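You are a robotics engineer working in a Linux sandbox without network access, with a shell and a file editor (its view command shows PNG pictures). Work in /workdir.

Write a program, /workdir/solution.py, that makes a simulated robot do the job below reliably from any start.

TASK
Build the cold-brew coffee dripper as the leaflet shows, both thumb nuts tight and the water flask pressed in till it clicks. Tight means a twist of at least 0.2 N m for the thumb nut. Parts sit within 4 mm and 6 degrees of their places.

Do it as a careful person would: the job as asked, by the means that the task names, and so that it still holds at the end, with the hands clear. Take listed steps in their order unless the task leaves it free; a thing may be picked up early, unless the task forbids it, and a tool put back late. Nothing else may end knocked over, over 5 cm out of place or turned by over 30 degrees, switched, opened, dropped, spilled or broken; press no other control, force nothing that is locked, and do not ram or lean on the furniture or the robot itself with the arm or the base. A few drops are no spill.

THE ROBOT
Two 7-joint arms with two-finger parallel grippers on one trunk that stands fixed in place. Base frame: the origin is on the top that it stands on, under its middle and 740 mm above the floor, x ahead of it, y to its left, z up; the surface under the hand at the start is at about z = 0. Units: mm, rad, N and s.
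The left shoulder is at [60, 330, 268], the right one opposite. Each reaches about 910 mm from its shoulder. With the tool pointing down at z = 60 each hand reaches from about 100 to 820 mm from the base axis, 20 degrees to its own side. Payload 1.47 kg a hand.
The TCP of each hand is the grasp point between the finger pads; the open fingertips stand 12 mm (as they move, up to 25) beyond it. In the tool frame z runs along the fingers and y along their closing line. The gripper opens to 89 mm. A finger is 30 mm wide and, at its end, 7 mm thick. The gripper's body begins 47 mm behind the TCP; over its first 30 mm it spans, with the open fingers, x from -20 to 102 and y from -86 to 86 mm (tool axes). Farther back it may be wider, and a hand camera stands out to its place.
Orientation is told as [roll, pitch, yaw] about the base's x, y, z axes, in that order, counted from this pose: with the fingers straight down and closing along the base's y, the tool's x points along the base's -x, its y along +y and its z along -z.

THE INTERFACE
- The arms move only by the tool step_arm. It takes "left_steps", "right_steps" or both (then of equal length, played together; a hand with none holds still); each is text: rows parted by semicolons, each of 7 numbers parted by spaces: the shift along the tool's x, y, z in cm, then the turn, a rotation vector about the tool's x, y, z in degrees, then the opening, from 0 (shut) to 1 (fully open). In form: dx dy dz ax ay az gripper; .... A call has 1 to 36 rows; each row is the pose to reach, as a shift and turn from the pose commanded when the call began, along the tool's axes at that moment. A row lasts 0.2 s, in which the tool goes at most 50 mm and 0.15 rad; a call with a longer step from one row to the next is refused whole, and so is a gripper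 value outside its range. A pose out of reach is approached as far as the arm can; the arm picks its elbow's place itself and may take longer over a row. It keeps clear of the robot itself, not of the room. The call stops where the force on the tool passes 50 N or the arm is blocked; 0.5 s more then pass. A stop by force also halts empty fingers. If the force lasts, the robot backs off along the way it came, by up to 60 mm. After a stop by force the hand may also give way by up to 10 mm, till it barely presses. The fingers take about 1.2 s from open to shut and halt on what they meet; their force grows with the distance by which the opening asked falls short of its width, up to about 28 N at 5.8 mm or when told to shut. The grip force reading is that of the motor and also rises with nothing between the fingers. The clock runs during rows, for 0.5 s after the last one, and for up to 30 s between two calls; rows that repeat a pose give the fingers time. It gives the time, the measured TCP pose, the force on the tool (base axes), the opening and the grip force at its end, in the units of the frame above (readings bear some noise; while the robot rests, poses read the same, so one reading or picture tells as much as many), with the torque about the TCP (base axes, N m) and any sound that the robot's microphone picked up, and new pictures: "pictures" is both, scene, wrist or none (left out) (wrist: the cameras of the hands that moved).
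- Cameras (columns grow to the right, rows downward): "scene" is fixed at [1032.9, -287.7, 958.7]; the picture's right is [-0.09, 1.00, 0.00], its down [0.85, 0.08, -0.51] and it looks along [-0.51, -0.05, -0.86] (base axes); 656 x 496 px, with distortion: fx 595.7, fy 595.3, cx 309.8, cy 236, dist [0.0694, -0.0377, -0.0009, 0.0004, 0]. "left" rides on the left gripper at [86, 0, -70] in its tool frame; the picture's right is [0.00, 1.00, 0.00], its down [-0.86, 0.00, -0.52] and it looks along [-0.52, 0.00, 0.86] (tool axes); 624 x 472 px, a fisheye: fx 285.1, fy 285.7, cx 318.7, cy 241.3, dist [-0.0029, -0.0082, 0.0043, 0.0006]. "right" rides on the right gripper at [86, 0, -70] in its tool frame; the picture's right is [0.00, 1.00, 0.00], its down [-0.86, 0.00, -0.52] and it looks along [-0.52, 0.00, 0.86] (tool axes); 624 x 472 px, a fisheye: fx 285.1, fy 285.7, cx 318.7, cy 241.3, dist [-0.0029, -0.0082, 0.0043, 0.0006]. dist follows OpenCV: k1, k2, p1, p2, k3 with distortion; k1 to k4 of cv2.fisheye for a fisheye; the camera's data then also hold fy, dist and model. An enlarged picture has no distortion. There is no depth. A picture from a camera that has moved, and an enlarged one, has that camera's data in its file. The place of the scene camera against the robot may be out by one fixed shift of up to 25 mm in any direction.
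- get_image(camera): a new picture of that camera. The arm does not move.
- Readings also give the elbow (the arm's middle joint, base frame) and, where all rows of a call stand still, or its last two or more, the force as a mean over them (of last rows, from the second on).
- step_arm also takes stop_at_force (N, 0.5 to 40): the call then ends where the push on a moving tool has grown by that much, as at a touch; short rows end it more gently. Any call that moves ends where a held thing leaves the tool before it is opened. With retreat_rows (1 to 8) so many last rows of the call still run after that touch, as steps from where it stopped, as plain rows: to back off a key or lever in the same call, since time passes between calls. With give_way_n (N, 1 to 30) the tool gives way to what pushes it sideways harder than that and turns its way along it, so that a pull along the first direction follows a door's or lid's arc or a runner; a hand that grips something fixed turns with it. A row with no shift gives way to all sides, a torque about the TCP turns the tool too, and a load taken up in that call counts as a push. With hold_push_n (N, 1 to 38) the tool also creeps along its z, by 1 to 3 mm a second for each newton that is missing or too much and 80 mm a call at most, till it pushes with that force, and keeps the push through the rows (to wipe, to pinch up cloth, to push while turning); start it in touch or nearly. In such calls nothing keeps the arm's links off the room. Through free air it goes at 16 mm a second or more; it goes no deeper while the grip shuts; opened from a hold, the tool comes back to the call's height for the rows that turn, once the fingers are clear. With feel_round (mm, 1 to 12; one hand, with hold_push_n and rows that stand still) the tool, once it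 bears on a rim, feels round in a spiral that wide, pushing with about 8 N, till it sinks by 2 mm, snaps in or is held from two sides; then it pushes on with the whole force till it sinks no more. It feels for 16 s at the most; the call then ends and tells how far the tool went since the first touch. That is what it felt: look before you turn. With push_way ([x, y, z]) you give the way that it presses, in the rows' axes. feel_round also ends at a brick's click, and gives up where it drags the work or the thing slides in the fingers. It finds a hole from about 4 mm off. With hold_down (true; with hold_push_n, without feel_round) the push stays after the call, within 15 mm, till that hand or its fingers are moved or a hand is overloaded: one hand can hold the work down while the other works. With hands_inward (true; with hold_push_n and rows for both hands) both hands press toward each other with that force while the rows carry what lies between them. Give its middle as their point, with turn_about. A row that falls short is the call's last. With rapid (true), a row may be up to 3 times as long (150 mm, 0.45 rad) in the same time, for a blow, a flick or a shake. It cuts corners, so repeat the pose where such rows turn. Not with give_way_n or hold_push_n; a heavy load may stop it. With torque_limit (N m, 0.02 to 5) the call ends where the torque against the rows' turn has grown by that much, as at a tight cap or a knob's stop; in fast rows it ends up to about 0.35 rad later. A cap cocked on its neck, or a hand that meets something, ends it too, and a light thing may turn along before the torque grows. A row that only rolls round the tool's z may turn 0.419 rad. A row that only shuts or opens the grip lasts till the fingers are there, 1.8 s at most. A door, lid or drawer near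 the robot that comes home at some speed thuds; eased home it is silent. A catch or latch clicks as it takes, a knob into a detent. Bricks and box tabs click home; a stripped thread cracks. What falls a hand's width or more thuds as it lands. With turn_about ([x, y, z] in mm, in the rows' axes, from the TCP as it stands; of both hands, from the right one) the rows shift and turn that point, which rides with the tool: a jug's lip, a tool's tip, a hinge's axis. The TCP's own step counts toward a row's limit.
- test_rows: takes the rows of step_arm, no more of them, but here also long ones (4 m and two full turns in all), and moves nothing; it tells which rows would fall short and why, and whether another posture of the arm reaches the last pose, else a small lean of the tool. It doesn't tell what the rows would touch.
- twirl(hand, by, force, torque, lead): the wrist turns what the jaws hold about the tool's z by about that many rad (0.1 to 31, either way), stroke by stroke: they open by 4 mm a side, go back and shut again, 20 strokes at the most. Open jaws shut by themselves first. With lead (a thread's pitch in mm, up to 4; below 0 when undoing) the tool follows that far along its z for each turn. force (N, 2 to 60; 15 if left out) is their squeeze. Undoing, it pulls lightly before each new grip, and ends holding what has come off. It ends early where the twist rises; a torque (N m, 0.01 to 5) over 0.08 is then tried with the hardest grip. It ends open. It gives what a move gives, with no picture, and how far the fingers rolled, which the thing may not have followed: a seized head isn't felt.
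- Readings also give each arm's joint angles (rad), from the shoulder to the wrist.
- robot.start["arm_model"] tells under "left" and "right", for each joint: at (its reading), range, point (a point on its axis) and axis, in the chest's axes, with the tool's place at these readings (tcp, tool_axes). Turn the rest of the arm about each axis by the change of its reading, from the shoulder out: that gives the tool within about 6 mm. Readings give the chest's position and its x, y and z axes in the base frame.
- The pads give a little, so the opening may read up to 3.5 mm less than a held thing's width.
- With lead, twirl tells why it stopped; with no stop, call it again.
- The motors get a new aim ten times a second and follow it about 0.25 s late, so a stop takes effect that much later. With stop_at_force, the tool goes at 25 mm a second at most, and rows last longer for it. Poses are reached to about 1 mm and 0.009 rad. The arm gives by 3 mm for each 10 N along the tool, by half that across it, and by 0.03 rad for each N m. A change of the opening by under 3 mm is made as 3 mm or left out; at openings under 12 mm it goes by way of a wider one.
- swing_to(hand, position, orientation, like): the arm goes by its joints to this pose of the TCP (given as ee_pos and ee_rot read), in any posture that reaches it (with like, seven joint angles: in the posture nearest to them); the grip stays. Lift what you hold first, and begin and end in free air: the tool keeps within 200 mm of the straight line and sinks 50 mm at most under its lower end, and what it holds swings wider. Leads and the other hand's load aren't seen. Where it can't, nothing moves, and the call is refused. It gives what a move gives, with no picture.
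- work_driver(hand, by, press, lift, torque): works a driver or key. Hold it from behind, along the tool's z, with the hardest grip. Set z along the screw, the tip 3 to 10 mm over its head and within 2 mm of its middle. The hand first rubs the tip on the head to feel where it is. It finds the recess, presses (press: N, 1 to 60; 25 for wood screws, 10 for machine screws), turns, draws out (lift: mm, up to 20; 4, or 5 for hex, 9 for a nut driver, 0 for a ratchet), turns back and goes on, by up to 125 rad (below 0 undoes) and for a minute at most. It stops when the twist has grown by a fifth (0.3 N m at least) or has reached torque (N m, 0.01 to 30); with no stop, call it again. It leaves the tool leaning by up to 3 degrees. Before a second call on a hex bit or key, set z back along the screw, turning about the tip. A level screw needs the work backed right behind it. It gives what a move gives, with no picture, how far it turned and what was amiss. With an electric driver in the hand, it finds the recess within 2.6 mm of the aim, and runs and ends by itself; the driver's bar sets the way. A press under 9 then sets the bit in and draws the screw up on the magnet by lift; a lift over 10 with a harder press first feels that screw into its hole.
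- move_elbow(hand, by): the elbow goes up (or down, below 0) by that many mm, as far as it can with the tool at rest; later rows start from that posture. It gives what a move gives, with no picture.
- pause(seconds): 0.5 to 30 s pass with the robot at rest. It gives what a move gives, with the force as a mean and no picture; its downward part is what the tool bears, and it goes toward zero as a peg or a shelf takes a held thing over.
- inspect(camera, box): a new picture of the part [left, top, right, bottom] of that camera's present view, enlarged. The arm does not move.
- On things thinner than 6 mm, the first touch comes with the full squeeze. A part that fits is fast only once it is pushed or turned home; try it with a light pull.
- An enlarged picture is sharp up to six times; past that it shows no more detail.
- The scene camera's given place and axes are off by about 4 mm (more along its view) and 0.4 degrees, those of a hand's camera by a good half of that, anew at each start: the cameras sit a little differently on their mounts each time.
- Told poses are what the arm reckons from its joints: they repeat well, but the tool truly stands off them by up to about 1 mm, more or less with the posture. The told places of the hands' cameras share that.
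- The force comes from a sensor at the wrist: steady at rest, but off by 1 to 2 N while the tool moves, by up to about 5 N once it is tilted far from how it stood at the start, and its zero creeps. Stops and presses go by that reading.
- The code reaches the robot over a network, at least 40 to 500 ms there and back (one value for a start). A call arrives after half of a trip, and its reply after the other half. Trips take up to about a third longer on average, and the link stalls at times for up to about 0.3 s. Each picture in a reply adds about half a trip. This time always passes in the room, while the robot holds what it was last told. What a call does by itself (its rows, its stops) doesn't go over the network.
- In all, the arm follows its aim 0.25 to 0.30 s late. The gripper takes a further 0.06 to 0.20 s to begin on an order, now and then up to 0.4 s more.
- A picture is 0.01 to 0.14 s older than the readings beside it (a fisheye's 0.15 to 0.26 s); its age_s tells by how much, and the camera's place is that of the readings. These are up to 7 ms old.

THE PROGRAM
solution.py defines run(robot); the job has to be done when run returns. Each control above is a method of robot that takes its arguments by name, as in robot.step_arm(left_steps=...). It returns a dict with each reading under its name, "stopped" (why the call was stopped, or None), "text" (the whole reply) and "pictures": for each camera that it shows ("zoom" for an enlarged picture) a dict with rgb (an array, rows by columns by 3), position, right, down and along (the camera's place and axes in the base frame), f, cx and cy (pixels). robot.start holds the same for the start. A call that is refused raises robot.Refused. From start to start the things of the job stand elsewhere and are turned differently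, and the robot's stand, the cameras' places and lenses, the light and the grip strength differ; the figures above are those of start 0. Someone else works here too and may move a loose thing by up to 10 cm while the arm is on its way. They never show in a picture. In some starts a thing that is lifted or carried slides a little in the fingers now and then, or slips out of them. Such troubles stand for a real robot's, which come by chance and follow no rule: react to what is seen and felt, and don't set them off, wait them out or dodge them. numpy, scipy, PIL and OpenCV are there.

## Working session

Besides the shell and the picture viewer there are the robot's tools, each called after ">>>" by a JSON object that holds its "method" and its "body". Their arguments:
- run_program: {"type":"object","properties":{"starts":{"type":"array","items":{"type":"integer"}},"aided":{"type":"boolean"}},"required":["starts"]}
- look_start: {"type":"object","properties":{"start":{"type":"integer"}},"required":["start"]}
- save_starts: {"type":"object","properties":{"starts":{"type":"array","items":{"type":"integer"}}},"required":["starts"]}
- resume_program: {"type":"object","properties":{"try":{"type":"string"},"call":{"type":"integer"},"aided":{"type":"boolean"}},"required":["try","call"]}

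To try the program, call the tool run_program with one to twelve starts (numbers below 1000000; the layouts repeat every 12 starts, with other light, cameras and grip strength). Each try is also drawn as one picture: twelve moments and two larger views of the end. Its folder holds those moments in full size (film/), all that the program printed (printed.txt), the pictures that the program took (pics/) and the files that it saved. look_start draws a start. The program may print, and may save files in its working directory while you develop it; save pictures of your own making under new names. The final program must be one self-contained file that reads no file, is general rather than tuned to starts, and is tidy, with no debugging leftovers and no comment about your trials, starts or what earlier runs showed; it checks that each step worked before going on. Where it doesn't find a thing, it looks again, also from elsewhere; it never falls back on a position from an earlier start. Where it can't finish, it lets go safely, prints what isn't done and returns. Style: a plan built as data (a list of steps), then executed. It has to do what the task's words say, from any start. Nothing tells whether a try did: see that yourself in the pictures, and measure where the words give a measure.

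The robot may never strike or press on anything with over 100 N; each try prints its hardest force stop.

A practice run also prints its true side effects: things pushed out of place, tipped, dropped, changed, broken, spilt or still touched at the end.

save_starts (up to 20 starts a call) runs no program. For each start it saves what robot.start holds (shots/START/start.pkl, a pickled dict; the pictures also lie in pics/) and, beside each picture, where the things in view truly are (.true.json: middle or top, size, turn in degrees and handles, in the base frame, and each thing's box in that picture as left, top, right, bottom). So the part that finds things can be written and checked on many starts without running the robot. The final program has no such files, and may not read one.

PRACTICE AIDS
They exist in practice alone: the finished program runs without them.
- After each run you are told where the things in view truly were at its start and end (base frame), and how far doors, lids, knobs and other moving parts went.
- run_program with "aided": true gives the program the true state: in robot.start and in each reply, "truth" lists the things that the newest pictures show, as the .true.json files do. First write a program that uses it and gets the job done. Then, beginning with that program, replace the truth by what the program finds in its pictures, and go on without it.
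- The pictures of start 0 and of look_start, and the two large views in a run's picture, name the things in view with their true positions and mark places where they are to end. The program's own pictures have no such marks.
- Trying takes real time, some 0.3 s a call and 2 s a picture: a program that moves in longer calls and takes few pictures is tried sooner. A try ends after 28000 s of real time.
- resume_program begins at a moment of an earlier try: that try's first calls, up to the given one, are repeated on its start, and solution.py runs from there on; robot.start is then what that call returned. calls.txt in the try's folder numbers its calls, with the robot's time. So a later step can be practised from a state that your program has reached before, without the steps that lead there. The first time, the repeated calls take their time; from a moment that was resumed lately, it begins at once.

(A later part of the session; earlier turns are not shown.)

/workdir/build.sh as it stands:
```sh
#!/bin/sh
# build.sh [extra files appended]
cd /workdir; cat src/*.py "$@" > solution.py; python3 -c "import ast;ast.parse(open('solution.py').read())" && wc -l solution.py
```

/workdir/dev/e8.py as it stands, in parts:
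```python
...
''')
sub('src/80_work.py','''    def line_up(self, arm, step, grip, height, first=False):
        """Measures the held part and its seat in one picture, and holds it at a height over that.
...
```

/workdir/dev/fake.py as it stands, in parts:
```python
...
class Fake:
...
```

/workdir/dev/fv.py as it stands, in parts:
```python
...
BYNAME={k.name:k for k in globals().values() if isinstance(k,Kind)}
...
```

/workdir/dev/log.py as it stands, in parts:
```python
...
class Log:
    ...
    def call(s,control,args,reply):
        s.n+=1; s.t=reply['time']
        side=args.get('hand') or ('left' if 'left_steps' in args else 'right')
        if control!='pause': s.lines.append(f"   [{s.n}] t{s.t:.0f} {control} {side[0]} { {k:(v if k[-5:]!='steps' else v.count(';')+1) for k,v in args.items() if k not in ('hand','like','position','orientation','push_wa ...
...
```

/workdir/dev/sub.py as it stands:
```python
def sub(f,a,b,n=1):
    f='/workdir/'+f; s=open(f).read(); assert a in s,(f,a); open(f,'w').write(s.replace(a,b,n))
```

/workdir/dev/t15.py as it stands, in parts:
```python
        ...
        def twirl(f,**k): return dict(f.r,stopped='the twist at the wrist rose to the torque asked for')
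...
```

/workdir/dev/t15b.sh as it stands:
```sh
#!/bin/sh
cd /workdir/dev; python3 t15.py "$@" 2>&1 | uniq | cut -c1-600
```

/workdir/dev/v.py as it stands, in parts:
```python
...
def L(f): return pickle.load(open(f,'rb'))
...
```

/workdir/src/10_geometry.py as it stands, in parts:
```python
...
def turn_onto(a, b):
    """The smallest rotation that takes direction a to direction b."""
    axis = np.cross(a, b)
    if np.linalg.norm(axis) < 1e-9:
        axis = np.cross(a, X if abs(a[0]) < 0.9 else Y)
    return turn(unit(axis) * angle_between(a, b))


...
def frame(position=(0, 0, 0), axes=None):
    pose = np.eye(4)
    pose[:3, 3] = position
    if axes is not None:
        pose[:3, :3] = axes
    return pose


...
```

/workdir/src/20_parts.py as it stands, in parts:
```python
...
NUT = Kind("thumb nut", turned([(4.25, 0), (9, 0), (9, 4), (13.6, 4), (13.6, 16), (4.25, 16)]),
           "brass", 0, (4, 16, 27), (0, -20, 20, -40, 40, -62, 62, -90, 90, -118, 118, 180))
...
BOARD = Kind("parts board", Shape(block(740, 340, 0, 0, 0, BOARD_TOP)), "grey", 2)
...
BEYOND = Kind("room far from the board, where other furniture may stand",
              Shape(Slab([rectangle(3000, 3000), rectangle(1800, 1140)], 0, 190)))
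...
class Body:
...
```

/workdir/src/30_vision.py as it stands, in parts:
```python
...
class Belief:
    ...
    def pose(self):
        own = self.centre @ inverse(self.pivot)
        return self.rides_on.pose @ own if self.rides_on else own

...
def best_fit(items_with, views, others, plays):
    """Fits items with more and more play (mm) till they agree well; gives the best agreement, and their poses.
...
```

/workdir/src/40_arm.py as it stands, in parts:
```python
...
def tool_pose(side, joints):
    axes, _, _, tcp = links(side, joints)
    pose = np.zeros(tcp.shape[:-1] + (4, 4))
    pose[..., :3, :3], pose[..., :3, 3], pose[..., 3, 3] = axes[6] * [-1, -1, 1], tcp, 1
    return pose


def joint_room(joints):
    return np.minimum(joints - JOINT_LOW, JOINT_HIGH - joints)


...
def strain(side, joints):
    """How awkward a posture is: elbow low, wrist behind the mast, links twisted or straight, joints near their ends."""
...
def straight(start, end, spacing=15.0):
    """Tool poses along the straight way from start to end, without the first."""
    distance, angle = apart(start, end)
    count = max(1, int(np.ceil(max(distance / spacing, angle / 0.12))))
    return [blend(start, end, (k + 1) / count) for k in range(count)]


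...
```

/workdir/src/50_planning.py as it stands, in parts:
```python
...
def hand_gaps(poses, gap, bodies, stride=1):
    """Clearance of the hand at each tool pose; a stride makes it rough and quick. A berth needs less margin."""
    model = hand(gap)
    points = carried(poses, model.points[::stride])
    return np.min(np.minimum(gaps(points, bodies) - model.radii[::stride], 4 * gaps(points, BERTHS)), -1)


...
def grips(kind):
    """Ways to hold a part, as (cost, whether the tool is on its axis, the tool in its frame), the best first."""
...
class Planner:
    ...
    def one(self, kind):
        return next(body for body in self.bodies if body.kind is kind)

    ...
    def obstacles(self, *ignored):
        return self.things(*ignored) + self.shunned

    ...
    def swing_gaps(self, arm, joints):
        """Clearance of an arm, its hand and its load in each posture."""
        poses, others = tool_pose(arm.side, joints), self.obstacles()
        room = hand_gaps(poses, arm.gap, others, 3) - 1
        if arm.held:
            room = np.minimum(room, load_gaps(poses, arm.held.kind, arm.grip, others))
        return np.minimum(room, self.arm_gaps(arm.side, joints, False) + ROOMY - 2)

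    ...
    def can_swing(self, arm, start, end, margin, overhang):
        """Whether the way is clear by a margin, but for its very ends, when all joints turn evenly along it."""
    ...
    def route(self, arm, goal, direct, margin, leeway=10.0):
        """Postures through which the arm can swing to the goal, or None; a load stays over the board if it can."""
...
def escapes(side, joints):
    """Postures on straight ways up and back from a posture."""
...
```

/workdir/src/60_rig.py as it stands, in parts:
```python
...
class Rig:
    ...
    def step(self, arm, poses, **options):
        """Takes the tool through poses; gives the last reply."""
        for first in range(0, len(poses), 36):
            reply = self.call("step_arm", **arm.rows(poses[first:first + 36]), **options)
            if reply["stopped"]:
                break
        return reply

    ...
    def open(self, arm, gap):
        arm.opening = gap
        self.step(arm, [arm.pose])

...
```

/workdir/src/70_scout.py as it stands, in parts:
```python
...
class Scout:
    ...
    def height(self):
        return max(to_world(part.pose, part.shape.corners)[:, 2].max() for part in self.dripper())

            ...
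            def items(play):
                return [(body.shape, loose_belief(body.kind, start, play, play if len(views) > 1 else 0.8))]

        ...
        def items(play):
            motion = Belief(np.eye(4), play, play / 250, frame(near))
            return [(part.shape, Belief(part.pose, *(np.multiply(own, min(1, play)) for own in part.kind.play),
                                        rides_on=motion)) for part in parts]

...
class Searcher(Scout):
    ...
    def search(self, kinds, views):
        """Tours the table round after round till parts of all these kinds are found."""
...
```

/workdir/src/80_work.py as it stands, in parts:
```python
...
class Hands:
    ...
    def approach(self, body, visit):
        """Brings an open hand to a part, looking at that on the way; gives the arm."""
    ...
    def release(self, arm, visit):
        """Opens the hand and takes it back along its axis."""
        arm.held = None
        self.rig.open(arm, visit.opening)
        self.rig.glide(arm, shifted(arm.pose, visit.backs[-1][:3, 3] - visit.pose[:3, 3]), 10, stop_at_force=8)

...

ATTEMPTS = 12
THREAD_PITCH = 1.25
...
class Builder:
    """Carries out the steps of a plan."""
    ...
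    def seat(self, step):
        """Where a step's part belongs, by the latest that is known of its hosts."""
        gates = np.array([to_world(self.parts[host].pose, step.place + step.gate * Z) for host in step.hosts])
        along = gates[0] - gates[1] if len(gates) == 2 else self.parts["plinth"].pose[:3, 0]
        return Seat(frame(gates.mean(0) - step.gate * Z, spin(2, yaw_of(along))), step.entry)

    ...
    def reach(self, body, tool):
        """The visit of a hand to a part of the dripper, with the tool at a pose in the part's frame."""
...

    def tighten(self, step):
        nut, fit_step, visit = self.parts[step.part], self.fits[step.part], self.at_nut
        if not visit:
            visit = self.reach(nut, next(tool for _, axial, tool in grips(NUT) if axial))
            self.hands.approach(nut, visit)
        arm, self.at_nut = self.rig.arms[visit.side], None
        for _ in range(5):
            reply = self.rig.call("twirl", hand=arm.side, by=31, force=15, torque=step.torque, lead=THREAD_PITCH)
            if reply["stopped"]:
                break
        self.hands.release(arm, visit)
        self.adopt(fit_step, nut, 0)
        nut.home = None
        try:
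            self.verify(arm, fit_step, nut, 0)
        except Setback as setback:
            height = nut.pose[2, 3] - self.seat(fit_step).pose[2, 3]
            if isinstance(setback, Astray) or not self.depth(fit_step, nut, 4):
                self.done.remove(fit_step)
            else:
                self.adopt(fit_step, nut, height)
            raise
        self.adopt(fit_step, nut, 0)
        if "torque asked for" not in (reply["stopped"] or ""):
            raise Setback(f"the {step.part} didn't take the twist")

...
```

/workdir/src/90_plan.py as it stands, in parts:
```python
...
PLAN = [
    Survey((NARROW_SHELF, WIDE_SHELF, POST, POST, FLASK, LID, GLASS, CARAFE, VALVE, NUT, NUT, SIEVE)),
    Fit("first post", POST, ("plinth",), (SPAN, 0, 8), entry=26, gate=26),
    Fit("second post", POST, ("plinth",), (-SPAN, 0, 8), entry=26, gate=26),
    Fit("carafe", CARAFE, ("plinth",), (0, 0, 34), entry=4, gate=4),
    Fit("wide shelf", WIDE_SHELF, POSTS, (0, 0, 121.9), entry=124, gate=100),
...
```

```bash
cd /workdir && for d in runs/031_* runs/030_*; do echo -n "$(basename $d): "; grep "twirl\|===== tighten\|===== make" $d/log.txt | sed -e "s/.*-> \[\([^]]*\)\].*rolled: \([0-9.]*\).*/(\1 | \2)/; s/=====.*/;/" | awk '{printf "%s ", $0}' | sed 's/, / /g'; echo; done | cut -c1-330
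```

```text
031_start107: ; (301.9 -215.3 287.5 | 18.326) (300.2 -215.3 285.2 | 15.533) (299.9 -215.5 284.2 | 4.189) ; (407.2 -320.0 292.2 | 19.199) (407.4 -318.5 291.1 | 12.566) (407.0 -318.3 293.2 | 0.0) ; (404.1 -321.8 283.5 | 6.458) ; (301.3 -216.3 283.7 | 0.262) 
031_start108: ; (301.5 -214.7 286.9 | 19.548) (301.1 -213.5 284.2 | 15.708) (301.2 -213.2 283.0 | 2.443) ; (406.0 -322.0 287.3 | 17.279) (407.0 -320.5 284.6 | 15.708) (407.8 -319.5 284.3 | 5.061) ; (300.6 -216.3 282.6 | 0.262) 
031_start109: ; (300.0 -216.0 284.9 | 21.118) (300.1 -215.3 281.6 | 15.708) (299.7 -214.8 281.4 | 1.309) ; (404.9 -321.8 285.9 | 16.232) (406.4 -320.6 282.6 | 17.104) (406.2 -320.5 281.9 | 4.695) ; (300.5 -218.2 281.4 | 0.017) 
031_start110: ; (301.4 -214.3 285.9 | 18.326) (302.0 -212.0 282.0 | 15.533) (301.8 -212.2 281.6 | 4.136) ; (409.1 -322.6 286.7 | 20.42) (409.1 -320.3 283.1 | 15.708) (408.4 -319.6 281.9 | 1.99) ; (300.4 -217.1 282.8 | 0.017) 
031_start111: ; (301.5 -213.4 287.4 | 19.548) (301.6 -212.9 285.5 | 15.882) (301.4 -212.4 285.3 | 2.426) ; (407.5 -321.4 286.2 | 19.722) (408.2 -319.5 283.9 | 15.708) (409.0 -318.5 283.8 | 2.321) ; (300.2 -215.9 282.6 | 0.017) 
031_start112: ; (299.1 -213.9 285.6 | 19.373) (299.5 -213.9 281.5 | 17.279) (300.0 -213.4 281.4 | 1.763) ; (406.0 -321.8 287.5 | 17.628) (407.0 -321.8 284.6 | 16.93) (407.4 -321.7 283.4 | 3.735) ; (302.1 -215.3 282.5 | 0.297) 
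031_start113: ; (303.2 -214.1 286.6 | 18.85) (302.0 -213.2 282.8 | 15.533) (300.8 -213.1 281.1 | 3.7) ; (407.5 -319.8 289.0 | 19.722) (408.5 -319.0 285.9 | 15.708) (409.1 -319.1 287.1 | 2.409) ; (301.6 -215.7 283.1 | 0.593) 
031_start114: ; (300.1 -214.2 285.7 | 17.977) (300.4 -213.5 281.8 | 15.708) (300.4 -214.3 281.4 | 4.189) ; (406.9 -321.4 284.9 | 19.024) (407.6 -321.4 280.6 | 16.93) (407.9 -319.9 280.1 | 2.025) ; (300.7 -215.6 282.3 | 0.279) 
031_start115: ; (300.4 -215.8 289.4 | 19.548) (301.7 -216.0 287.6 | 15.708) (301.6 -214.8 287.4 | 2.443) ; (406.6 -321.0 286.6 | 16.057) (407.1 -320.5 284.5 | 16.93) (407.4 -320.1 283.4 | 4.712) ; (302.4 -216.2 281.8 | 0.262) 
031_start116: ; (301.1 -214.6 287.5 | 16.755) (301.6 -214.9 284.0 | 15.533) (301.6 -214.0 282.7 | 5.533) ; (408.3 -319.4 287.8 | 18.85) (407.7 -319.0 286.9 | 16.755) (407.3 -318.7 286.5 | 2.461) ; (301.5 -215.8 282.5 | 0.297) 
031_start117: ; (301.8 -213.8 287.0 | 17.453) (300.4 -215.6 284.9 | 15.708) (301.2 -215.3 284.5 | 4.573) ; (407.0 -321.1 286.4 | 16.755) (406.9 -321.1 284.2 | 17.104) (406.5 -319.7 283.1 | 4.136) ; (302.2 -215.3 282.1 | 0.593) 
031_start118: ; (301.0 -214.8 285.7 | 17.977) (300.7 -214.3 280.7 | 15.708) (299.6 -214.5 279.1 | 4.154) ; (406.5 -320.1 287.7 | 19.199) (405.4 -321.4 286.9 | 15.708) (405.9 -320.8 286.6 | 3.124) ; (299.5 -214.6 282.6 | 0.017) 
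030_start100: ; (304.4 -213.0 285.5 | 18.5) (305.5 -212.4 281.5 | 15.708) (305.2 -212.0 280.5 | 3.7) ; (407.7 -320.9 284.3 | 19.722) (407.1 -318.4 279.9 | 15.708) (408.6 -320.1 279.2 | 2.374) ; (301.1 -215.6 282.5 | 0.017) 
030_start101: ; (300.1 -215.5 288.1 | 19.024) (299.7 -215.1 286.5 | 15.708) (299.8 -214.9 286.3 | 3.543) ; (409.5 -316.4 292.0 | 18.675) (408.2 -316.0 293.2 | 9.425) ; (406.3 -320.8 282.2 | 9.879) ; (301.5 -214.7 282.3 | 0.017) 
030_start102: ; (301.4 -214.8 284.6 | 17.977) (301.7 -213.3 280.7 | 15.708) (302.0 -213.2 280.0 | 4.136) ; (407.9 -319.3 285.5 | 18.151) (407.9 -318.4 281.3 | 16.93) (409.1 -318.6 281.6 | 2.478) ; (301.3 -215.5 282.0 | 0.175) 
030_start103: ; (302.1 -214.5 290.6 | 16.755) (301.3 -215.3 288.4 | 15.533) (300.7 -214.7 287.4 | 5.515) ; (408.2 -319.9 291.4 | 16.057) (407.7 -319.8 289.3 | 16.93) (408.0 -319.1 288.8 | 5.061) ; (300.5 -215.8 284.0 | 0.297) 
030_start104: ; (300.1 -213.6 287.3 | 16.755) (299.5 -214.7 284.3 | 15.533) (299.2 -214.5 282.8 | 5.515) ; (406.8 -321.5 289.9 | 19.897) (405.5 -320.0 289.4 | 15.708) (405.8 -321.2 289.0 | 2.496) ; (300.1 -216.7 282.3 | 0.017) 
030_start105: ; (300.6 -216.4 286.6 | 17.453) (301.7 -218.2 284.7 | 15.708) (300.9 -217.1 283.7 | 4.59) ; (407.6 -321.0 288.1 | 16.755) (408.5 -319.6 284.9 | 17.104) (408.5 -319.6 284.0 | 4.224) ; (301.7 -215.8 283.6 | 0.279) 
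030_start106: ; (299.8 -214.3 287.4 | 17.977) (300.4 -214.7 284.4 | 15.708) (300.9 -215.3 283.2 | 4.154) ; (407.4 -320.2 286.9 | 19.199) (408.1 -320.3 284.8 | 15.708) (408.6 -319.9 284.1 | 3.421) ; (301.9 -216.2 281.9 | 0.297) 
030_start93: ; (301.1 -213.2 285.4 | 17.453) (300.7 -213.5 282.0 | 15.708) (301.3 -213.3 281.0 | 5.061) ; (407.8 -323.2 290.6 | 16.755) (408.3 -322.5 284.3 | 17.104) (408.4 -321.9 283.0 | 4.294) ; (302.1 -214.9 283.5 | 0.017) 
030_start96: ; (300.7 -213.1 286.8 | 19.548) (300.4 -212.1 283.2 | 15.882) (300.6 -212.0 282.4 | 2.443) ; (409.6 -321.6 287.6 | 17.628) (409.5 -319.5 284.8 | 15.533) (409.5 -318.9 283.6 | 4.869) ; (302.1 -213.3 283.0 | 0.297) 
030_start97: ; (301.6 -215.0 286.5 | 17.977) (301.0 -215.8 284.8 | 15.708) (301.1 -215.7 283.6 | 4.189) ; (407.5 -320.0 287.3 | 18.5) (406.4 -319.1 285.1 | 16.93) (407.2 -319.9 285.7 | 2.531) ; (299.9 -217.1 281.4 | 0.384) 
030_start98: ; (301.1 -214.5 288.7 | 18.5) (300.8 -212.5 286.1 | 15.708) (300.5 -213.0 285.1 | 3.718) ; (405.6 -320.9 290.2 | 20.769) (406.3 -321.0 289.2 | 15.708) (406.6 -321.0 289.0 | 1.588) ; (300.2 -215.4 284.0 | 0.017) 
030_start99: ; (301.1 -214.5 288.2 | 16.755) (300.3 -213.3 285.4 | 15.533) (300.0 -214.3 284.6 | 5.498) ; (408.9 -320.5 289.8 | 19.722) (409.3 -318.6 289.8 | 15.708) (409.4 -319.1 288.7 | 2.391) ; (302.8 -214.6 283.2 | 0.017) 
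```

```bash
cd /workdir && cat dev/log.py | head -70; cat dev/fv.py | head -40; sed -n 1,24p dev/t15.py; cat src/40_arm.py
```

```text
import pickle,time as _time,traceback,sys
np.set_printoptions(precision=2,suppress=True,linewidth=200)
class Log:
    def __init__(s): s.fits=[]; s.lines=[]; s.n=0; s.t=0; s.vs={}; s.rig=None; s.hush=False
    def call(s,control,args,reply):
        s.n+=1; s.t=reply['time']
        side=args.get('hand') or ('left' if 'left_steps' in args else 'right')
        if control!='pause': s.lines.append(f"   [{s.n}] t{s.t:.0f} {control} {side[0]} { {k:(v if k[-5:]!='steps' else v.count(';')+1) for k,v in args.items() if k not in ('hand','like','position','orientation','push_way')} } -> {reply[side+'_ee_pos']} F{reply[side+'_contact_force']} g{reply[side+'_finger_gap']} {(reply['stopped'] or '').split('; the commanded')[0]} {[l for l in reply['text'].splitlines() if not l.startswith(('left','right','time','chest','stopped','fingers r')) or l.startswith('fingers r')] or ''}")
    def pic(s): s.n+=1
    def say(s,*a):
        s.lines.append(' '.join(('%.2f'%x if isinstance(x,(float,np.floating)) else str(x)) for x in a).replace('np.float64','').replace('array','').replace('\n',' '))
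    def keep(s,items,play): s.items,s.play=items,play
    def pack(s,v):
        if not hasattr(v,'packed'): v.packed=cv2.imencode('.jpg',v.rgb,[1,96])[1]
        return dict(png=v.packed,f=v.focal,c=v.centre,model=v.model,dist=v.dist,camera=v.camera,grey=v.grey,arms=getattr(v,'arms',None),cam=getattr(v,'cam',None))
    def views(s,tag,views):
        if s.rig: s.vs.setdefault(tag,[]).append(dict(views=[s.pack(v) for v in views],bodies=[(b.kind.name,b.pose) for b in s.rig.planner.bodies]))
    def fit(s,views,ag):
        if not s.rig or s.hush: return
        f=sys._getframe(1); tag=f.f_code.co_name
        while tag in ('best_fit','measure'): f=f.f_back; tag=f.f_code.co_name
        names={id(k.shape):k.name for k in globals().values() if isinstance(k,Kind)}
        b=s.items[0][1]; b=b.rides_on or b
        s.say(f'  fit#{len(s.fits)}',tag,names.get(id(s.items[0][0])),f'| {ag:.2f} p{s.play} {b.departure[:3].round(1)} {np.degrees(b.departure[3:]).round(1)}')
        s.fits.append(dict(tag=tag,views=[s.pack(v) for v in views],
            items=[(names.get(id(sh)),b.pose,b.prior@inverse(b.pivot),b.stiffness,b.pivot) for sh,b in s.items],ag=[ag],arms={k:(a.pose,a.joints,a.gap) for k,a in s.rig.arms.items()},bodies=[(b.kind.name,b.pose) for b in s.rig.planner.bodies]))
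    def save(s):
        open('log.txt','w').write('\n'.join(s.lines)); pickle.dump(s.fits,open('fits.pkl','wb')); pickle.dump(s.vs,open('views.pkl','wb'))
LOG=Log()
"""fv.py run cols idx... : overlay logged fits"""
from sv import *
BYNAME={k.name:k for k in globals().values() if isinstance(k,Kind)}
def mkview(w,arms=None):
    pic=dict(rgb=cv2.imdecode(w['png'],1),f=w['f'][0],fy=w['f'][1],cx=w['c'][0],cy=w['c'][1],model=w['model'],dist=w['dist'])
    blinds=[(b.shape,b.pose,3.0) for b in ROBOT]
    for s,(pose,q,gap) in (w.get('arms') or arms).items():
        blinds.append((hand(gap).shape,pose,1.2) if np.linalg.norm(pose[:3,3]-w['camera'][:3,3])<130 else (Shape(Balls(*whole_arm(s,q))),np.eye(4),15.))
    v=View(pic,w['camera'],blinds,w['grey']); v.cam=w.get('cam'); return v
def rundir(run): return glob.glob(f'/workdir/runs/{run}*')[0] if 'start' not in run else f'/workdir/runs/{run}'
def getfit(run,i,F={}):
    if run not in F: F[run]=L(rundir(run)+'/fits.pkl')
    e=F[run][i]
    return e,[mkview(w,e['arms']) for w in e['views']]
def overlay(v,items,spacing=2.5):
    im=np.clip(v.rgb*1.3,0,255).astype('u1')
    for k,(s,p) in enumerate(items):
        pts,_=visible_edges(s,p,v,[(a,b,.5) for j,(a,b) in enumerate(items) if j!=k],spacing)
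        for u in v.project(to_world(p,pts)): cv2.circle(im,tuple(int(round(a*16)) for a in u),14,[(255,0,0),(0,255,0),(0,255,255),(255,0,255)][k%4],-1,cv2.LINE_AA,4)
    return im
if __name__=='__main__':
    ims=[]; run=sys.argv[1]
    for i in sys.argv[3:]:
        if ':' in i: run,i=i.split(':')
        e,vs=getfit(run,int(i))
        for v in vs[:2]:
            im=overlay(v,[(BYNAME[n].shape,p) for n,p,*_ in e['items']])
            cv2.putText(im,f"{i} {e['tag']} "+' '.join('%.2f'%a for a in e['ag']),(4,20),0,.7,(255,255,0),2,cv2.LINE_AA); ims.append(im)
    tile(ims,int(sys.argv[2]),size=min(624,1800//int(sys.argv[2])))
"""dry run of the executor on a kinematic fake, vision stubbed"""
import v,sv,fake,os
from sv import *
exec(open('log.py').read(),v.__dict__); LOG=v.LOG; LOG.save=lambda:None
REF=L('ref.pkl')
def one(s):
    LOG.lines.clear(); t0=time.time()
    class F(fake.Fake):
        def step_arm(f,**k):
            r=super().step_arm(**k); side='left' if 'left_steps' in k else 'right'; a=b.rig.arms[side]
            r['stopped']=None; r['text']='heard: snap' if k.get('stop_at_force')==32 else ''
            if r[side+'_finger_gap']==0:
                r[side+'_finger_gap']=min([x for x in b.bodies if x.kind.grip],key=lambda x:np.linalg.norm(to_world(x.pose,Z*np.mean(x.kind.grip[:2]))-a.pose[:3,3])).kind.grip[2]
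            return r
        def twirl(f,**k): return dict(f.r,stopped='the twist at the wrist rose to the torque asked for')
    robot=F(s); robot.r.update(stopped=None,text=''); b=Builder(robot,PLAN)
    def survey(kinds):
        ref=[Body(BYNAME[n],p) for n,p,a in REF[s]]; board=[x for x in ref if x.kind is BOARD][0]
        b.bodies[:]=[Body(TABLE,board.pose),*ref]
        if not any(x.kind is FIXTURES for x in ref): b.bodies.append(Body(FIXTURES,board.pose))
        if not any(x.kind is LEAFLET for x in ref): b.bodies.append(Body(LEAFLET,frame((348,-666,0),spin(2,np.radians(140)))))
        b.scout.one(PLINTH).home=np.eye(4)
        b.planner.shunned[1:]=[Body(BEYOND,board.pose)]
        for a in b.rig.arms.values(): a.calibrated=True
# ---------------------------------------------------------------- the arms and hands as models

SIDES = ("right", "left")
OTHER = {"right": "left", "left": "right"}
PARKED = {"right": (130, -600, 400), "left": (310, 410, 450)}
SHOULDER = {"left": np.array([60.0, 330, 268]), "right": np.array([60.0, -330, 268])}
JOINT_SIGN = {"left": np.array([-1.0, 1, -1, 1, -1, 1, -1]), "right": np.ones(7)}
JOINT_LOW = np.array([-3.054, -2.024, -3.054, -0.052, -3.054, -1.658, -3.054])
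JOINT_HIGH = np.array([3.054, 2.059, 3.054, 3.159, 3.054, 3.106, 3.054])
JOINT_LEVERS = np.array([500.0, 500, 300, 400, 200, 250, 110])     # mm that the hand goes for each rad
RAISE = np.array([0, -1.0, 0, 0, 0, -0.4, 0])                       # turns of the joints that raise the hand
GAZE = np.radians(18)                                               # lean of the tool from a line of sight
UPPER_ARM, FOREARM, WRIST = np.array([52.5, 0, 293]), np.array([-77.5, 0, 342.5]), np.array([-76, 0, 246.9])
POINTING_DOWN = np.diag([-1.0, 1, -1])
HAND_CAMERA = np.array([86.0, 0, -70])
FULL_GAP = 88.9
PAD_LENGTH, PAD_HALF_WIDTH = 42.0, 15.0


def links(side, joints):
    """Axes of the seven links, and the places of the elbow, the wrist and the TCP."""
    joints = np.asarray(joints) * JOINT_SIGN[side]
    axes = [spin(2, joints[..., 0])]
    for k in range(1, 7):
        axes.append(axes[-1] @ spin(2 - k % 2, joints[..., k]))
    elbow = SHOULDER[side] + axes[2] @ UPPER_ARM
    wrist = elbow + axes[3] @ FOREARM
    return axes, elbow, wrist, wrist + axes[5] @ WRIST


def tool_pose(side, joints):
    axes, _, _, tcp = links(side, joints)
    pose = np.zeros(tcp.shape[:-1] + (4, 4))
    pose[..., :3, :3], pose[..., :3, 3], pose[..., 3, 3] = axes[6] * [-1, -1, 1], tcp, 1
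    return pose


def joint_room(joints):
    return np.minimum(joints - JOINT_LOW, JOINT_HIGH - joints)


def postures(side, pose):
    """Joint angles that reach a tool pose, in closed form for each angle of the last joint."""
    q7 = np.linspace(-2.9, 2.9, 84)
    wrist_axes = pose[:3, :3] @ spin(2, -q7 - np.pi)
    line = pose[:3, 3] - wrist_axes @ WRIST - SHOULDER[side]
    reach = np.linalg.norm(line, axis=1)
    upper, fore = np.linalg.norm(UPPER_ARM), np.linalg.norm(FOREARM)
    found = []
    with np.errstate(invalid="ignore"):
        q4 = (np.arccos((reach ** 2 - upper ** 2 - fore ** 2) / (2 * upper * fore))
              + angle_between(UPPER_ARM, FOREARM))
        in_forearm = unit(spin(1, -q4) @ UPPER_ARM + FOREARM)
        in_wrist = np.einsum("nji,nj->ni", wrist_axes, unit(line))
        for bend in (1, -1):
            q6 = wrap(bend * np.arccos(in_forearm[:, 2] / np.hypot(in_wrist[:, 0], in_wrist[:, 2]))
                      - np.arctan2(in_wrist[:, 0], in_wrist[:, 2]))
            unbent = np.einsum("nij,nj->ni", spin(1, q6), in_wrist)
            q5 = wrap(np.arctan2(0, in_forearm[:, 0]) - np.arctan2(unbent[:, 1], unbent[:, 0]))
            m = wrist_axes @ spin(1, -q6) @ spin(2, -q5) @ spin(1, -q4)
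            for s in (1, -1):
                found.append(np.stack([np.arctan2(s * m[:, 1, 2], s * m[:, 0, 2]), s * np.arccos(m[:, 2, 2]),
                                       np.arctan2(s * m[:, 2, 1], -s * m[:, 2, 0]), q4, q5, q6, q7], 1))
    found = np.concatenate(found) * JOINT_SIGN[side]
    return found[np.all(joint_room(found) > 0.1, 1)]


def strain(side, joints):
    """How awkward a posture is: elbow low, wrist behind the mast, links twisted or straight, joints near their ends."""
    _, elbow, wrist, _ = links(side, joints)
    behind = np.clip(1 - wrist[..., 0] / 100, 0, 1) * (np.abs(wrist[..., 1]) < SHOULDER["left"][1])
    return ((np.maximum(0, 520 - elbow[..., 2]) / 110) ** 2 + 4 * behind + 0.25 * joints[..., 2] ** 2
            + 0.25 * joints[..., 4] ** 2 + 8 * np.sum(np.maximum(0, 0.45 - joint_room(joints)) ** 2, -1)
            + 8 * np.maximum(0, 0.85 - joints[..., 3]) ** 2 + 5 * np.maximum(0, 0.4 - np.abs(joints[..., 5])) ** 2)


def follow(side, joints, poses):
    """The joint angles with which an arm follows tool poses, or None where it can't."""
    path = []
    for pose in poses:
        before = joints
        for _ in range(8):
            axes, elbow, wrist, tcp = links(side, joints)
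            miss = np.concatenate([(pose[:3, 3] - tcp) / 300, turn_vector(pose[:3, :3] @ (axes[6] * [-1, -1, 1]).T)])
            if np.linalg.norm(miss) < 1e-3:
                break
            hinges = np.array([axes[k][:, 2 - k % 2] for k in range(7)]) * JOINT_SIGN[side][:, None]
            levers = tcp - np.array([SHOULDER[side]] * 3 + [elbow, wrist, wrist, tcp])
            jacobian = np.hstack([np.cross(hinges, levers) / 300, hinges])
            joints = joints + jacobian @ np.linalg.solve(jacobian.T @ jacobian + 1e-4 * np.eye(6), miss)
        else:
            return None
        if joint_room(joints).min() < 0.05 or np.abs(joints - before).max() > 0.5:
            return None
        path.append(joints)


def straight(start, end, spacing=15.0):
    """Tool poses along the straight way from start to end, without the first."""
    distance, angle = apart(start, end)
    count = max(1, int(np.ceil(max(distance / spacing, angle / 0.12))))
    return [blend(start, end, (k + 1) / count) for k in range(count)]


def arm_balls(side, joints):
    """Middles of balls that fill an arm, from the shoulder to the flange; their radii are BALL_RADII."""
    axes, elbow, wrist, tcp = links(side, joints)
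    shoulder = SHOULDER[side]
    balls = [shoulder + axes[1] @ [0, y * JOINT_SIGN[side][0], z] for y, z in ((80, 0), (80, 55), (80, 110), (20, 130))]
    balls += [shoulder + axes[2] @ np.array(p, float) for p in ((0, 0, 190), (25, 0, 245), (52, 0, 293))]
    balls += [elbow + axes[3] @ np.array([-77.5 * min(1, z / 80), 0, z]) for z in np.linspace(45, 342.5, 7)]
    balls += [(wrist + tcp) / 2 - axes[6][..., 2] * 115] + [tcp - axes[6][..., 2] * z for z in (245, 205, 170)]
    return np.stack(balls, -2)


BALL_RADII = np.array([47.0] * 4 + [45] * 3 + [44] * 7 + [42] * 4)
BALL_BULGES = np.array([10.0] * 4 + [30, 55, 60] + [60, 55, 35, 30, 40, 50, 50] + [15, 8, 5, 8])
FOREARM_BALLS, WRIST_BALLS = 7, 12
HAND_BALLS = np.array([[0, 22, -115], [0, -22, -115], [0, 50, -60], [0, -50, -60], [0, 0, -20], [92, 0, -82],
                       [-40, 0, -98]], float)
HAND_BALL_RADII = np.array([36.0, 36, 28, 28, 30, 26, 24])


def fingertip(gap):
    """How far the fingertips stand beyond the TCP; they swing on links of 55 mm."""
    return np.sqrt(55 ** 2 - ((gap - 18) / 2) ** 2) - 30


class Hand:
    """The gripper at one opening, in the tool frame."""

    def __init__(self, gap):
        half, tip = gap / 2, fingertip(gap)
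        knee_y = np.interp(gap, [0, 27, 58, 89], [52, 64, 74, 86])
        knee_z = np.interp(gap, [0, 27, 58, 89], [-38, -45, -53, -62])
        root = tip - PAD_LENGTH

        def pair(*pieces):
            return [Taper(*[(z, -x, x, *sorted((s * y0, s * y1))) for z, x, y0, y1 in piece])
                    for piece in pieces for s in (1, -1)]

        fingers = pair([(tip, 15, half, half + 7), (tip - 11, 15, half, half + 7)],
                       [(tip - 11, 15.5, half, half + 13), (root, 15.5, half, half + 13)])
        linkage = pair([(root, 14, half + 3, half + 16), (-72, 14, 14, 26)],
                       [(root + 3, 9, half + 8, half + 18), (knee_z, 9, knee_y - 24, knee_y)],
                       [(knee_z, 7, knee_y - 24, knee_y + 2), (-88, 7, 40, max(52, knee_y - 18))])
        housing = Taper((-46, -23, 23, -52, 52), (-150, -38, 38, -46, 46))
        extras = [Taper((-78, -58, -25, -18, 18), (-117, -58, -25, -18, 18)),
                  Taper((-62, 75, 104, -18, 18), (-100, 80, 112, -18, 18)),
                  Taper((-85, 72, 90, -8, 8), (-125, 30, 48, -8, 8))]
        self.shape = Shape(*fingers, *linkage, housing)
        self.fine = Shape(*fingers).skin(5.2)
        self.coarse = Shape(*linkage, housing, *extras).skin(13)
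        self.points = np.vstack([self.fine, self.coarse])
        self.radii = np.concatenate([np.zeros(len(self.fine)), np.full(len(self.coarse), 4.0)])


@functools.cache
def hand_at(gap):
    return Hand(gap)


def hand(gap):
    return hand_at(round(min(max(gap, 0), FULL_GAP)))
```

```bash
cd /workdir/dev && cat > t52.py <<'E'
"""reproduce route failures"""
from fv import *
import fake, re, unittest.mock as _m
G=best_fit.__globals__; G["LOG"]=_m.MagicMock()
def cases(pattern):
    for d in sorted(glob.glob('/workdir/runs/'+pattern)):
        last=None; prev=''; gap=88.8; F=None
        for l in open(d+'/log.txt'):
            m=re.search(r'fit#(\d+)',l)
            if m: last=int(m[1]); lastline=l
            m=re.search(r' g(\d+\.\d)',l)
            if m: gap=float(m[1])
            if l.startswith('NOWAY') and not prev.startswith(('REFUSED','POSTURE')) and last is not None and 'held' not in lastline:
                a,b=[np.array(eval(x)) for x in re.findall(r'\((\[.*?\])\)',l)]
                F=F or L(d+'/fits.pkl'); e=F[last]
                yield d.split('/')[-1],a,b,gap,e['bodies'],e['arms']
            prev=l
def setup(c):
    run,a,b,gap,bodies,arms=c
    robot=fake.Fake(0); robot.r.update(stopped=None,text=''); B=Builder(robot,PLAN)
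    B.bodies[:]=[Body(BYNAME[n],p) for n,p in bodies]
    B.planner.shunned[1:]=[Body(BEYOND,B.planner.one(BOARD).pose)]
    arm=B.rig.arms['right']; arm.joints=a; arm.gap=gap; arm.pose=tool_pose('right',a)
    B.rig.arms['left'].joints=B.rig.arms['left'].rest
    return B,arm
if __name__=='__main__':
  for c in cases('03[01]_start*'):
    B,arm=setup(c); run,a,b=c[:3]; P=B.planner
    t=time.time(); r=P.route(arm,b,True,17)
    ends=np.array([a,b])
    print(run,a,b,'tcp',tool_pose('right',b)[:3,3].round(),'room',P.swing_gaps(arm,ends).round(),'hand',hand_gaps(tool_pose('right',ends),arm.gap,P.obstacles()).round(),'route',r and len(r),'%.0fs'%(time.time()-t))
    for name,q in (('start',a),('goal',b)):
        es=np.reshape(list(escapes('right',q)),(-1,7))
        print('    ',name,len(es),P.swing_gaps(arm,es).round() if len(es) else '',[int(P.can_swing(arm,q,e,17,1e9)) for e in es], 'strain',strain('right',es).round(), 'jr',joint_room(es).min(1).round(2))
E
python3 t52.py
```

```text
030_start105 [ 1.74 -1.19 -0.22  2.92 -0.42  1.07 -1.17] [ 1.79 -0.04 -0.64  2.34  0.5   0.73  1.64] tcp [198. 111. 163.] room [23. 23.] hand [24. 24.] route 3 4s
     start 18 [23. 23. 23. 23. 23. 23. 23. 23. 23. 23. 23. 23. 23. 23. 23. 23. 23. 23.] [1, 1, 1, 1, 1, 0, 1, 1, 1, 1, 1, 1, 1, 1, 1, 1, 1, 1] strain [1. 1. 1. 1. 1. 1. 2. 2. 2. 3. 3. 0. 2. 2. 2. 2. 2. 2.] jr [0.39 0.55 0.71 0.89 1.09 1.24 0.35 0.48 0.63 0.79 0.88 0.96 0.37 0.52 0.68 0.85 1.02 1.1 ]
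     goal 18 [23. 23. 23. 23. 23. 23. 23. 23. 23. 23. 23. 23. 23. 23. 23. 23. 23. 23.] [1, 1, 1, 1, 1, 1, 1, 1, 1, 1, 1, 1, 1, 1, 1, 1, 1, 1] strain [0. 0. 0. 0. 0. 0. 0. 0. 0. 0. 0. 0. 0. 0. 0. 0. 0. 0.] jr [0.88 0.97 1.08 1.08 1.04 1.03 0.85 0.91 1.   1.11 1.18 1.18 0.86 0.94 1.04 1.12 1.1  1.1 ]
030_start93 [ 2.62 -0.84  0.45  2.78 -0.1   1.63 -0.76] [ 2.53  0.06 -1.34  2.28  0.61  0.78  1.57] tcp [177. 131. 163.] room [23. 23.] hand [24. 24.] route None 6s
     start 18 [23. 23. 23. 23. 23. 23. 23. 23. 23. 23. 23. 23. 23. 23. 23. 23. 23. 23.] [1, 1, 1, 1, 1, 1, 1, 1, 1, 1, 1, 1, 1, 1, 1, 1, 1, 1] strain [0. 0. 0. 0. 0. 0. 0. 0. 0. 0. 0. 0. 0. 0. 0. 0. 0. 0.] jr [0.45 0.46 0.48 0.5  0.52 0.54 0.45 0.48 0.51 0.54 0.57 0.6  0.45 0.47 0.5  0.52 0.55 0.59]
     goal 0  [] strain [] jr []
031_start113 [ 0.06 -0.38 -0.39  2.47 -0.18  1.55  1.15] [-0.43 -0.37 -1.19  2.81  0.09  1.18 -2.52] tcp [ 144. -466.   78.] room [23. 21.] hand [24. 22.] route 3 5s
     start 18 [23. 23. 23. 23. 23. 23. 23. 23. 23. 23. 23. 23. 23. 23. 23. 23. 23. 23.] [1, 1, 1, 1, 1, 1, 1, 1, 1, 1, 1, 1, 1, 1, 1, 1, 1, 1] strain [0. 0. 0. 0. 0. 0. 0. 0. 0. 0. 0. 0. 0. 0. 0. 0. 0. 0.] jr [0.8  0.93 1.07 0.98 0.84 0.69 0.85 1.04 1.2  1.08 0.94 0.75 0.83 0.99 1.15 1.02 0.88 0.72]
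     goal 18 [ 23.  23.   1.  23.  23.  23.  23.  23.  18.  13. -22. -52.  23.  23.  23.  23.  23.  23.] [1, 1, 0, 0, 0, 0, 1, 1, 0, 0, 0, 0, 1, 1, 1, 1, 1, 1] strain [0. 0. 0. 0. 0. 0. 0. 0. 0. 0. 1. 1. 0. 0. 0. 0. 0. 0.] jr [0.38 0.44 0.53 0.64 0.76 0.9  0.48 0.55 0.51 0.43 0.48 0.57 0.44 0.55 0.68 0.75 0.77 0.76]
031_start113 [ 0.06 -0.38 -0.39  2.47 -0.18  1.55  1.15] [ 0.06 -0.59 -1.54  2.7  -0.15  1.27 -2.  ] tcp [ 160. -466.   82.] room [23. 23.] hand [24. 24.] route None 5s
     start 18 [23. 23. 23. 23. 23. 23. 23. 23. 23. 23. 23. 23. 23. 23. 23. 23. 23. 23.] [1, 1, 1, 1, 1, 1, 1, 1, 1, 1, 1, 1, 1, 1, 1, 1, 1, 1] strain [0. 0. 0. 0. 0. 0. 0. 0. 0. 0. 0. 0. 0. 0. 0. 0. 0. 0.] jr [0.8  0.93 1.07 0.98 0.84 0.69 0.85 1.04 1.2  1.08 0.94 0.75 0.83 0.99 1.15 1.02 0.88 0.72]
     goal 18 [  23.    9.   -6.   10.   23.   23.    6.    7.    3.  -32.  -67. -107.   12.   15.   23.   23.   13.   -7.] [1, 1, 0, 0, 0, 0, 1, 0, 0, 0, 0, 1, 0, 0, 0, 0, 0, 0] strain [0. 0. 0. 0. 0. 0. 1. 1. 1. 1. 1. 1. 0. 0. 0. 0. 0. 0.] jr [0.49 0.54 0.62 0.72 0.84 0.98 0.6  0.75 0.92 1.04 1.06 1.05 0.55 0.67 0.8  0.95 1.12 1.  ]
031_start113 [ 0.06 -0.38 -0.39  2.47 -0.18  1.55  1.15] [-0.64 -0.3  -0.96  2.81  0.18  1.22  0.55] tcp [ 143. -464.   84.] room [23. 23.] hand [24. 24.] route None 5s
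     start 18 [23. 23. 23. 23. 23. 23. 23. 23. 23. 23. 23. 23. 23. 23. 23. 23. 23. 23.] [1, 1, 1, 1, 1, 1, 1, 1, 1, 1, 1, 1, 1, 1, 1, 1, 1, 1] strain [0. 0. 0. 0. 0. 0. 0. 0. 0. 0. 0. 0. 0. 0. 0. 0. 0. 0.] jr [0.8  0.93 1.07 0.98 0.84 0.69 0.85 1.04 1.2  1.08 0.94 0.75 0.83 0.99 1.15 1.02 0.88 0.72]
     goal 18 [ 23.  23.  15.  23.  23.  23.  23.  10. -22.  -8. -17. -52.  23.  23.  23.  23.  23.  23.] [1, 1, 0, 0, 0, 0, 1, 1, 1, 0, 0, 0, 1, 1, 1, 1, 0, 0] strain [0. 0. 0. 0. 0. 0. 0. 0. 0. 0. 0. 0. 0. 0. 0. 0. 0. 0.] jr [0.38 0.45 0.54 0.65 0.78 0.92 0.48 0.63 0.8  0.98 1.18 1.01 0.44 0.56 0.69 0.84 1.01 1.02]
031_start113 [ 0.06 -0.38 -0.39  2.47 -0.18  1.55  1.15] [ 0.04 -0.8  -1.52  2.77 -0.29  1.26 -1.79] tcp [ 177. -442.   83.] room [23. 23.] hand [24. 24.] route None 6s
     start 18 [23. 23. 23. 23. 23. 23. 23. 23. 23. 23. 23. 23. 23. 23. 23. 23. 23. 23.] [1, 1, 1, 1, 1, 1, 1, 1, 1, 1, 1, 1, 1, 1, 1, 1, 1, 1] strain [0. 0. 0. 0. 0. 0. 0. 0. 0. 0. 0. 0. 0. 0. 0. 0. 0. 0.] jr [0.8  0.93 1.07 0.98 0.84 0.69 0.85 1.04 1.2  1.08 0.94 0.75 0.83 0.99 1.15 1.02 0.88 0.72]
     goal 18 [ 11.  -5.  -7.  23.  23.  23.  14.  -5.  12.  -7. -42. -82.  23.  16.   8.   1.  23.  14.] [0, 0, 0, 0, 0, 0, 1, 0, 0, 0, 0, 0, 1, 0, 0, 0, 0, 0] strain [1. 1. 1. 1. 0. 0. 1. 1. 1. 1. 1. 1. 1. 1. 1. 0. 0. 0.] jr [0.42 0.47 0.55 0.65 0.77 0.9  0.52 0.67 0.84 1.01 1.21 1.09 0.48 0.59 0.72 0.86 1.03 1.05]
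031_start114 [ 1.32 -0.96 -0.04  2.88 -0.26  1.45 -2.27] [ 0.47  0.08 -0.92  2.71 -2.72 -0.93  1.31] tcp [ 182. -290.  100.] room [23. 23.] hand [24. 20.] route None 13s
     start 18 [23. 23. 23. 23. 23. 23. 23. 23. 23. 23. 23. 23. 23. 23. 23. 23. 23. 23.] [1, 1, 1, 1, 1, 1, 1, 1, 1, 1, 1, 1, 1, 1, 1, 1, 1, 1] strain [0. 0. 0. 0. 0. 0. 0. 1. 1. 1. 1. 2. 0. 0. 1. 1. 1. 1.] jr [0.41 0.56 0.7  0.67 0.64 0.61 0.43 0.59 0.76 0.8  0.8  0.81 0.42 0.58 0.75 0.74 0.72 0.71]
     goal 11 [11. 23. 23. 23. 14. 23. 23. 23. 13. 23. 23.] [0, 0, 0, 0, 0, 0, 0, 0, 0, 0, 0] strain [3. 4. 4. 4. 3. 3. 4. 4. 3. 4. 4.] jr [0.14 0.07 0.07 0.1  0.2  0.12 0.09 0.09 0.16 0.08 0.05]
031_start117 [ 2.61 -0.85  0.46  2.78 -0.1   1.62 -0.76] [ 2.6   0.06 -1.42  2.28  0.6   0.78  1.57] tcp [183. 129. 165.] room [23. 23.] hand [24. 24.] route None 6s
     start 18 [23. 23. 23. 23. 23. 23. 23. 23. 23. 23. 23. 23. 23. 23. 23. 23. 23. 23.] [1, 1, 1, 1, 1, 1, 1, 1, 1, 1, 1, 1, 1, 1, 1, 1, 1, 1] strain [0. 0. 0. 0. 0. 0. 0. 0. 0. 0. 0. 0. 0. 0. 0. 0. 0. 0.] jr [0.46 0.47 0.49 0.51 0.54 0.56 0.46 0.49 0.52 0.55 0.59 0.62 0.46 0.48 0.51 0.54 0.57 0.61]
     goal 0  [] strain [] jr []
```

```bash
cd /workdir && grep -n -i "twirl" -A3 runs/031_start110/calls.txt | head -12; grep -rn "fingers rolled\|fingers_rolled" dev/*.py runs/00*/printed.txt 2>/dev/null | head -8 | cut -c1-400; grep -n "def blend" -A8 src/10_geometry.py; cat src/00_head.py
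```

```text
405:405 890.2 s twirl
406:406 952.0 s twirl
407:407 988.4 s twirl
408-408 989.7 s step_arm
409-409 992.8 s step_arm
410-410 994.0 s pause
--
434:434 1094.2 s twirl
435:435 1157.7 s twirl
436:436 1182.7 s twirl
437-437 1184.1 s step_arm
438-438 1187.2 s step_arm
81:def blend(a, b, share):
82-    rotation = turn(share * turn_vector(b[:3, :3] @ a[:3, :3].T))
83-    return frame(a[:3, 3] + share * (b[:3, 3] - a[:3, 3]), rotation @ a[:3, :3])
84-
85-
86-def apart(a, b):
87-    """Distance (mm) and angle (rad) between two poses."""
88-    return np.linalg.norm(a[:3, 3] - b[:3, 3]), np.linalg.norm(turn_vector(a[:3, :3].T @ b[:3, :3]))
89-
"""Builds the cold-brew coffee dripper of the leaflet."""

import collections
import contextlib
import copy
import functools
import itertools
from dataclasses import dataclass

import cv2
import numpy as np
from scipy import ndimage
from scipy.sparse import csgraph
from scipy.spatial.transform import Rotation
```

```bash
cd /workdir && cat > solution.py <<'E'
def run(robot):
    r = robot.twirl(hand="right", by=1, force=15, torque=0.3, lead=1.25)
    print({k: v for k, v in r.items() if k not in ("truth", "pictures", "text") and not k.startswith(("left", "right", "chest"))})
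E
```

```text
(no output)
```

```bash
cd /workdir && cat solution.py | head; ls runs | tail -3
```

```text
def run(robot):
    r = robot.twirl(hand="right", by=1, force=15, torque=0.3, lead=1.25)
    print({k: v for k, v in r.items() if k not in ("truth", "pictures", "text") and not k.startswith(("left", "right", "chest"))})
031_start116
031_start117
031_start118
```

>>> {"method": "run_program", "body": {"starts": [0], "aided": true}}

```text
start 0: the program ran to its end; ended at 3 s after 1 calls; force stops 0; side effects: none; picture: runs/032_start0/film.png
truly, at the start (base frame, mm): stepped post middle [438.0, -184.0, 27.0], turned 51.0 degrees; stepped post middle [484.0, -138.0, 27.0], turned 51.0 degrees; small carafe middle [196.0, -309.0, 44.0], turned 161.0 degrees; wide shelf middle [509.0, -396.0, 24.0], turned -135.0 degrees; grounds glass middle [225.0, -95.0, 46.0], turned 175.0 degrees; drip sieve middle [378.0, 0.0, 31.0], turned -56.0 degrees; narrow shelf middle [587.0, -474.0, 24.0], turned -135.0 degrees; drip valve middle [170.0, -218.0, 34.0], turned -98.0 degrees; flask lid middle [77.0, -112.0, 26.0], turned 15.0 degrees; thumb nut middle [709.0, -375.0, 19.0], turned -100.0 degrees; thumb nut middle [697.0, -249.0, 8.0], turned 62.0 degrees; water flask middle [200.0, 70.0, 40.0], turned -165.0 degrees; dripper leaflet middle [377.0, -683.0, 133.0], turned 137.0 degrees; dripper plinth middle [354.0, -269.0, 30.0], turned 135.0 degrees; dripper parts board middle [396.0, -226.0, 20.0], turned 135.0 degrees
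truly, at the end (base frame, mm): stepped post middle [438.0, -184.0, 27.0], turned 51.0 degrees; stepped post middle [484.0, -138.0, 27.0], turned 51.0 degrees; small carafe middle [196.0, -309.0, 44.0], turned 161.0 degrees; wide shelf middle [509.0, -396.0, 24.0], turned -135.0 degrees; grounds glass middle [225.0, -95.0, 46.0], turned 175.0 degrees; drip sieve middle [378.0, 0.0, 31.0], turned -56.0 degrees; narrow shelf middle [587.0, -474.0, 24.0], turned -135.0 degrees; drip valve middle [170.0, -218.0, 34.0], turned -98.0 degrees; flask lid middle [77.0, -112.0, 26.0], turned 15.0 degrees; thumb nut middle [709.0, -375.0, 19.0], turned -100.0 degrees; thumb nut middle [697.0, -249.0, 8.0], turned 62.0 degrees; water flask middle [200.0, 70.0, 40.0], turned -165.0 degrees; dripper leaflet middle [377.0, -683.0, 133.0], turned 137.0 degrees; dripper plinth middle [354.0, -269.0, 30.0], turned 135.0 degrees; dripper parts board middle [396.0, -226.0, 20.0], turned 135.0 degrees
{'stopped': 'the jaws are shut, and hold nothing', 'time': 3.4, 'fingers rolled': 0.0, 'strokes': 0}
```

```bash
cd /workdir/dev && cat > /tmp/e.py <<'E'
from sub import *
sub('src/80_work.py','''    def tighten(self, step):
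        nut, fit_step, visit = self.parts[step.part], self.fits[step.part], self.at_nut
        if not visit:
            visit = self.reach(nut, next(tool for _, axial, tool in grips(NUT) if axial))
            self.hands.approach(nut, visit)
        arm, self.at_nut = self.rig.arms[visit.side], None
        for _ in range(5):
            reply = self.rig.call("twirl", hand=arm.side, by=31, force=15, torque=step.torque, lead=THREAD_PITCH)
            if reply["stopped"]:
                break
        self.hands.release(arm, visit)
''','''    def run_down(self, arm, torque, way):
        """Turns the nut between the fingers down by up to way (mm); tells whether it took the twist.

        Between the bouts of turning, the open hand is brought back onto the nut's axis and to its height.
        """
        start, turns = arm.pose, 0
        for _ in range(5):
            reply = self.rig.call("twirl", hand=arm.side, by=31, force=15, torque=torque, lead=THREAD_PITCH)
            if reply["stopped"]:
                return "torque asked for" in reply["stopped"]
            turns += reply["fingers rolled"] / (2 * np.pi)
            goal = frame(start[:3, 3] - min(turns * THREAD_PITCH, way) * Z,
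                         turn_onto(arm.pose[:3, 2], start[:3, 2]) @ arm.pose[:3, :3])
            arm.opening = arm.gap
            self.rig.step(arm, straight(arm.pose, goal, 2), stop_at_force=6)
        return False

    def tighten(self, step):
        nut, fit_step, visit = self.parts[step.part], self.fits[step.part], self.at_nut
        if not visit:
            visit = self.reach(nut, next(tool for _, axial, tool in grips(NUT) if axial))
            self.hands.approach(nut, visit)
        arm, self.at_nut = self.rig.arms[visit.side], None
        tight = self.run_down(arm, step.torque, nut.pose[2, 3] - self.seat(fit_step).pose[2, 3])
        self.hands.release(arm, visit)
''')
sub('src/80_work.py','''        if "torque asked for" not in (reply["stopped"] or ""):
''','''        if not tight:
''')
sub('src/80_work.py','ATTEMPTS = 12','ATTEMPTS = 20')
E
PYTHONPATH=. python3 /tmp/e.py && cd .. && ./build.sh dev/log.py && grep -n "def turn_onto" -A10 src/10_geometry.py && dev/t15b.sh 2 9
```

```text
2612 solution.py
31:def turn_onto(a, b):
32-    """The smallest rotation that takes direction a to direction b."""
33-    axis = np.cross(a, b)
34-    if np.linalg.norm(axis) < 1e-9:
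35-        axis = np.cross(a, X if abs(a[0]) < 0.9 else Y)
36-    return turn(unit(axis) * angle_between(a, b))
37-
38-
39-def angle_between(a, b):
40-    return np.arccos(np.clip(np.sum(unit(a) * unit(b), -1), -1, 1))
41-
2 left 0 swings 60 left-arm 1 69s relays 1 
9 left 0 swings 96 left-arm 7 429s relays 4 OVERHANG 10.00 thumb nut
```

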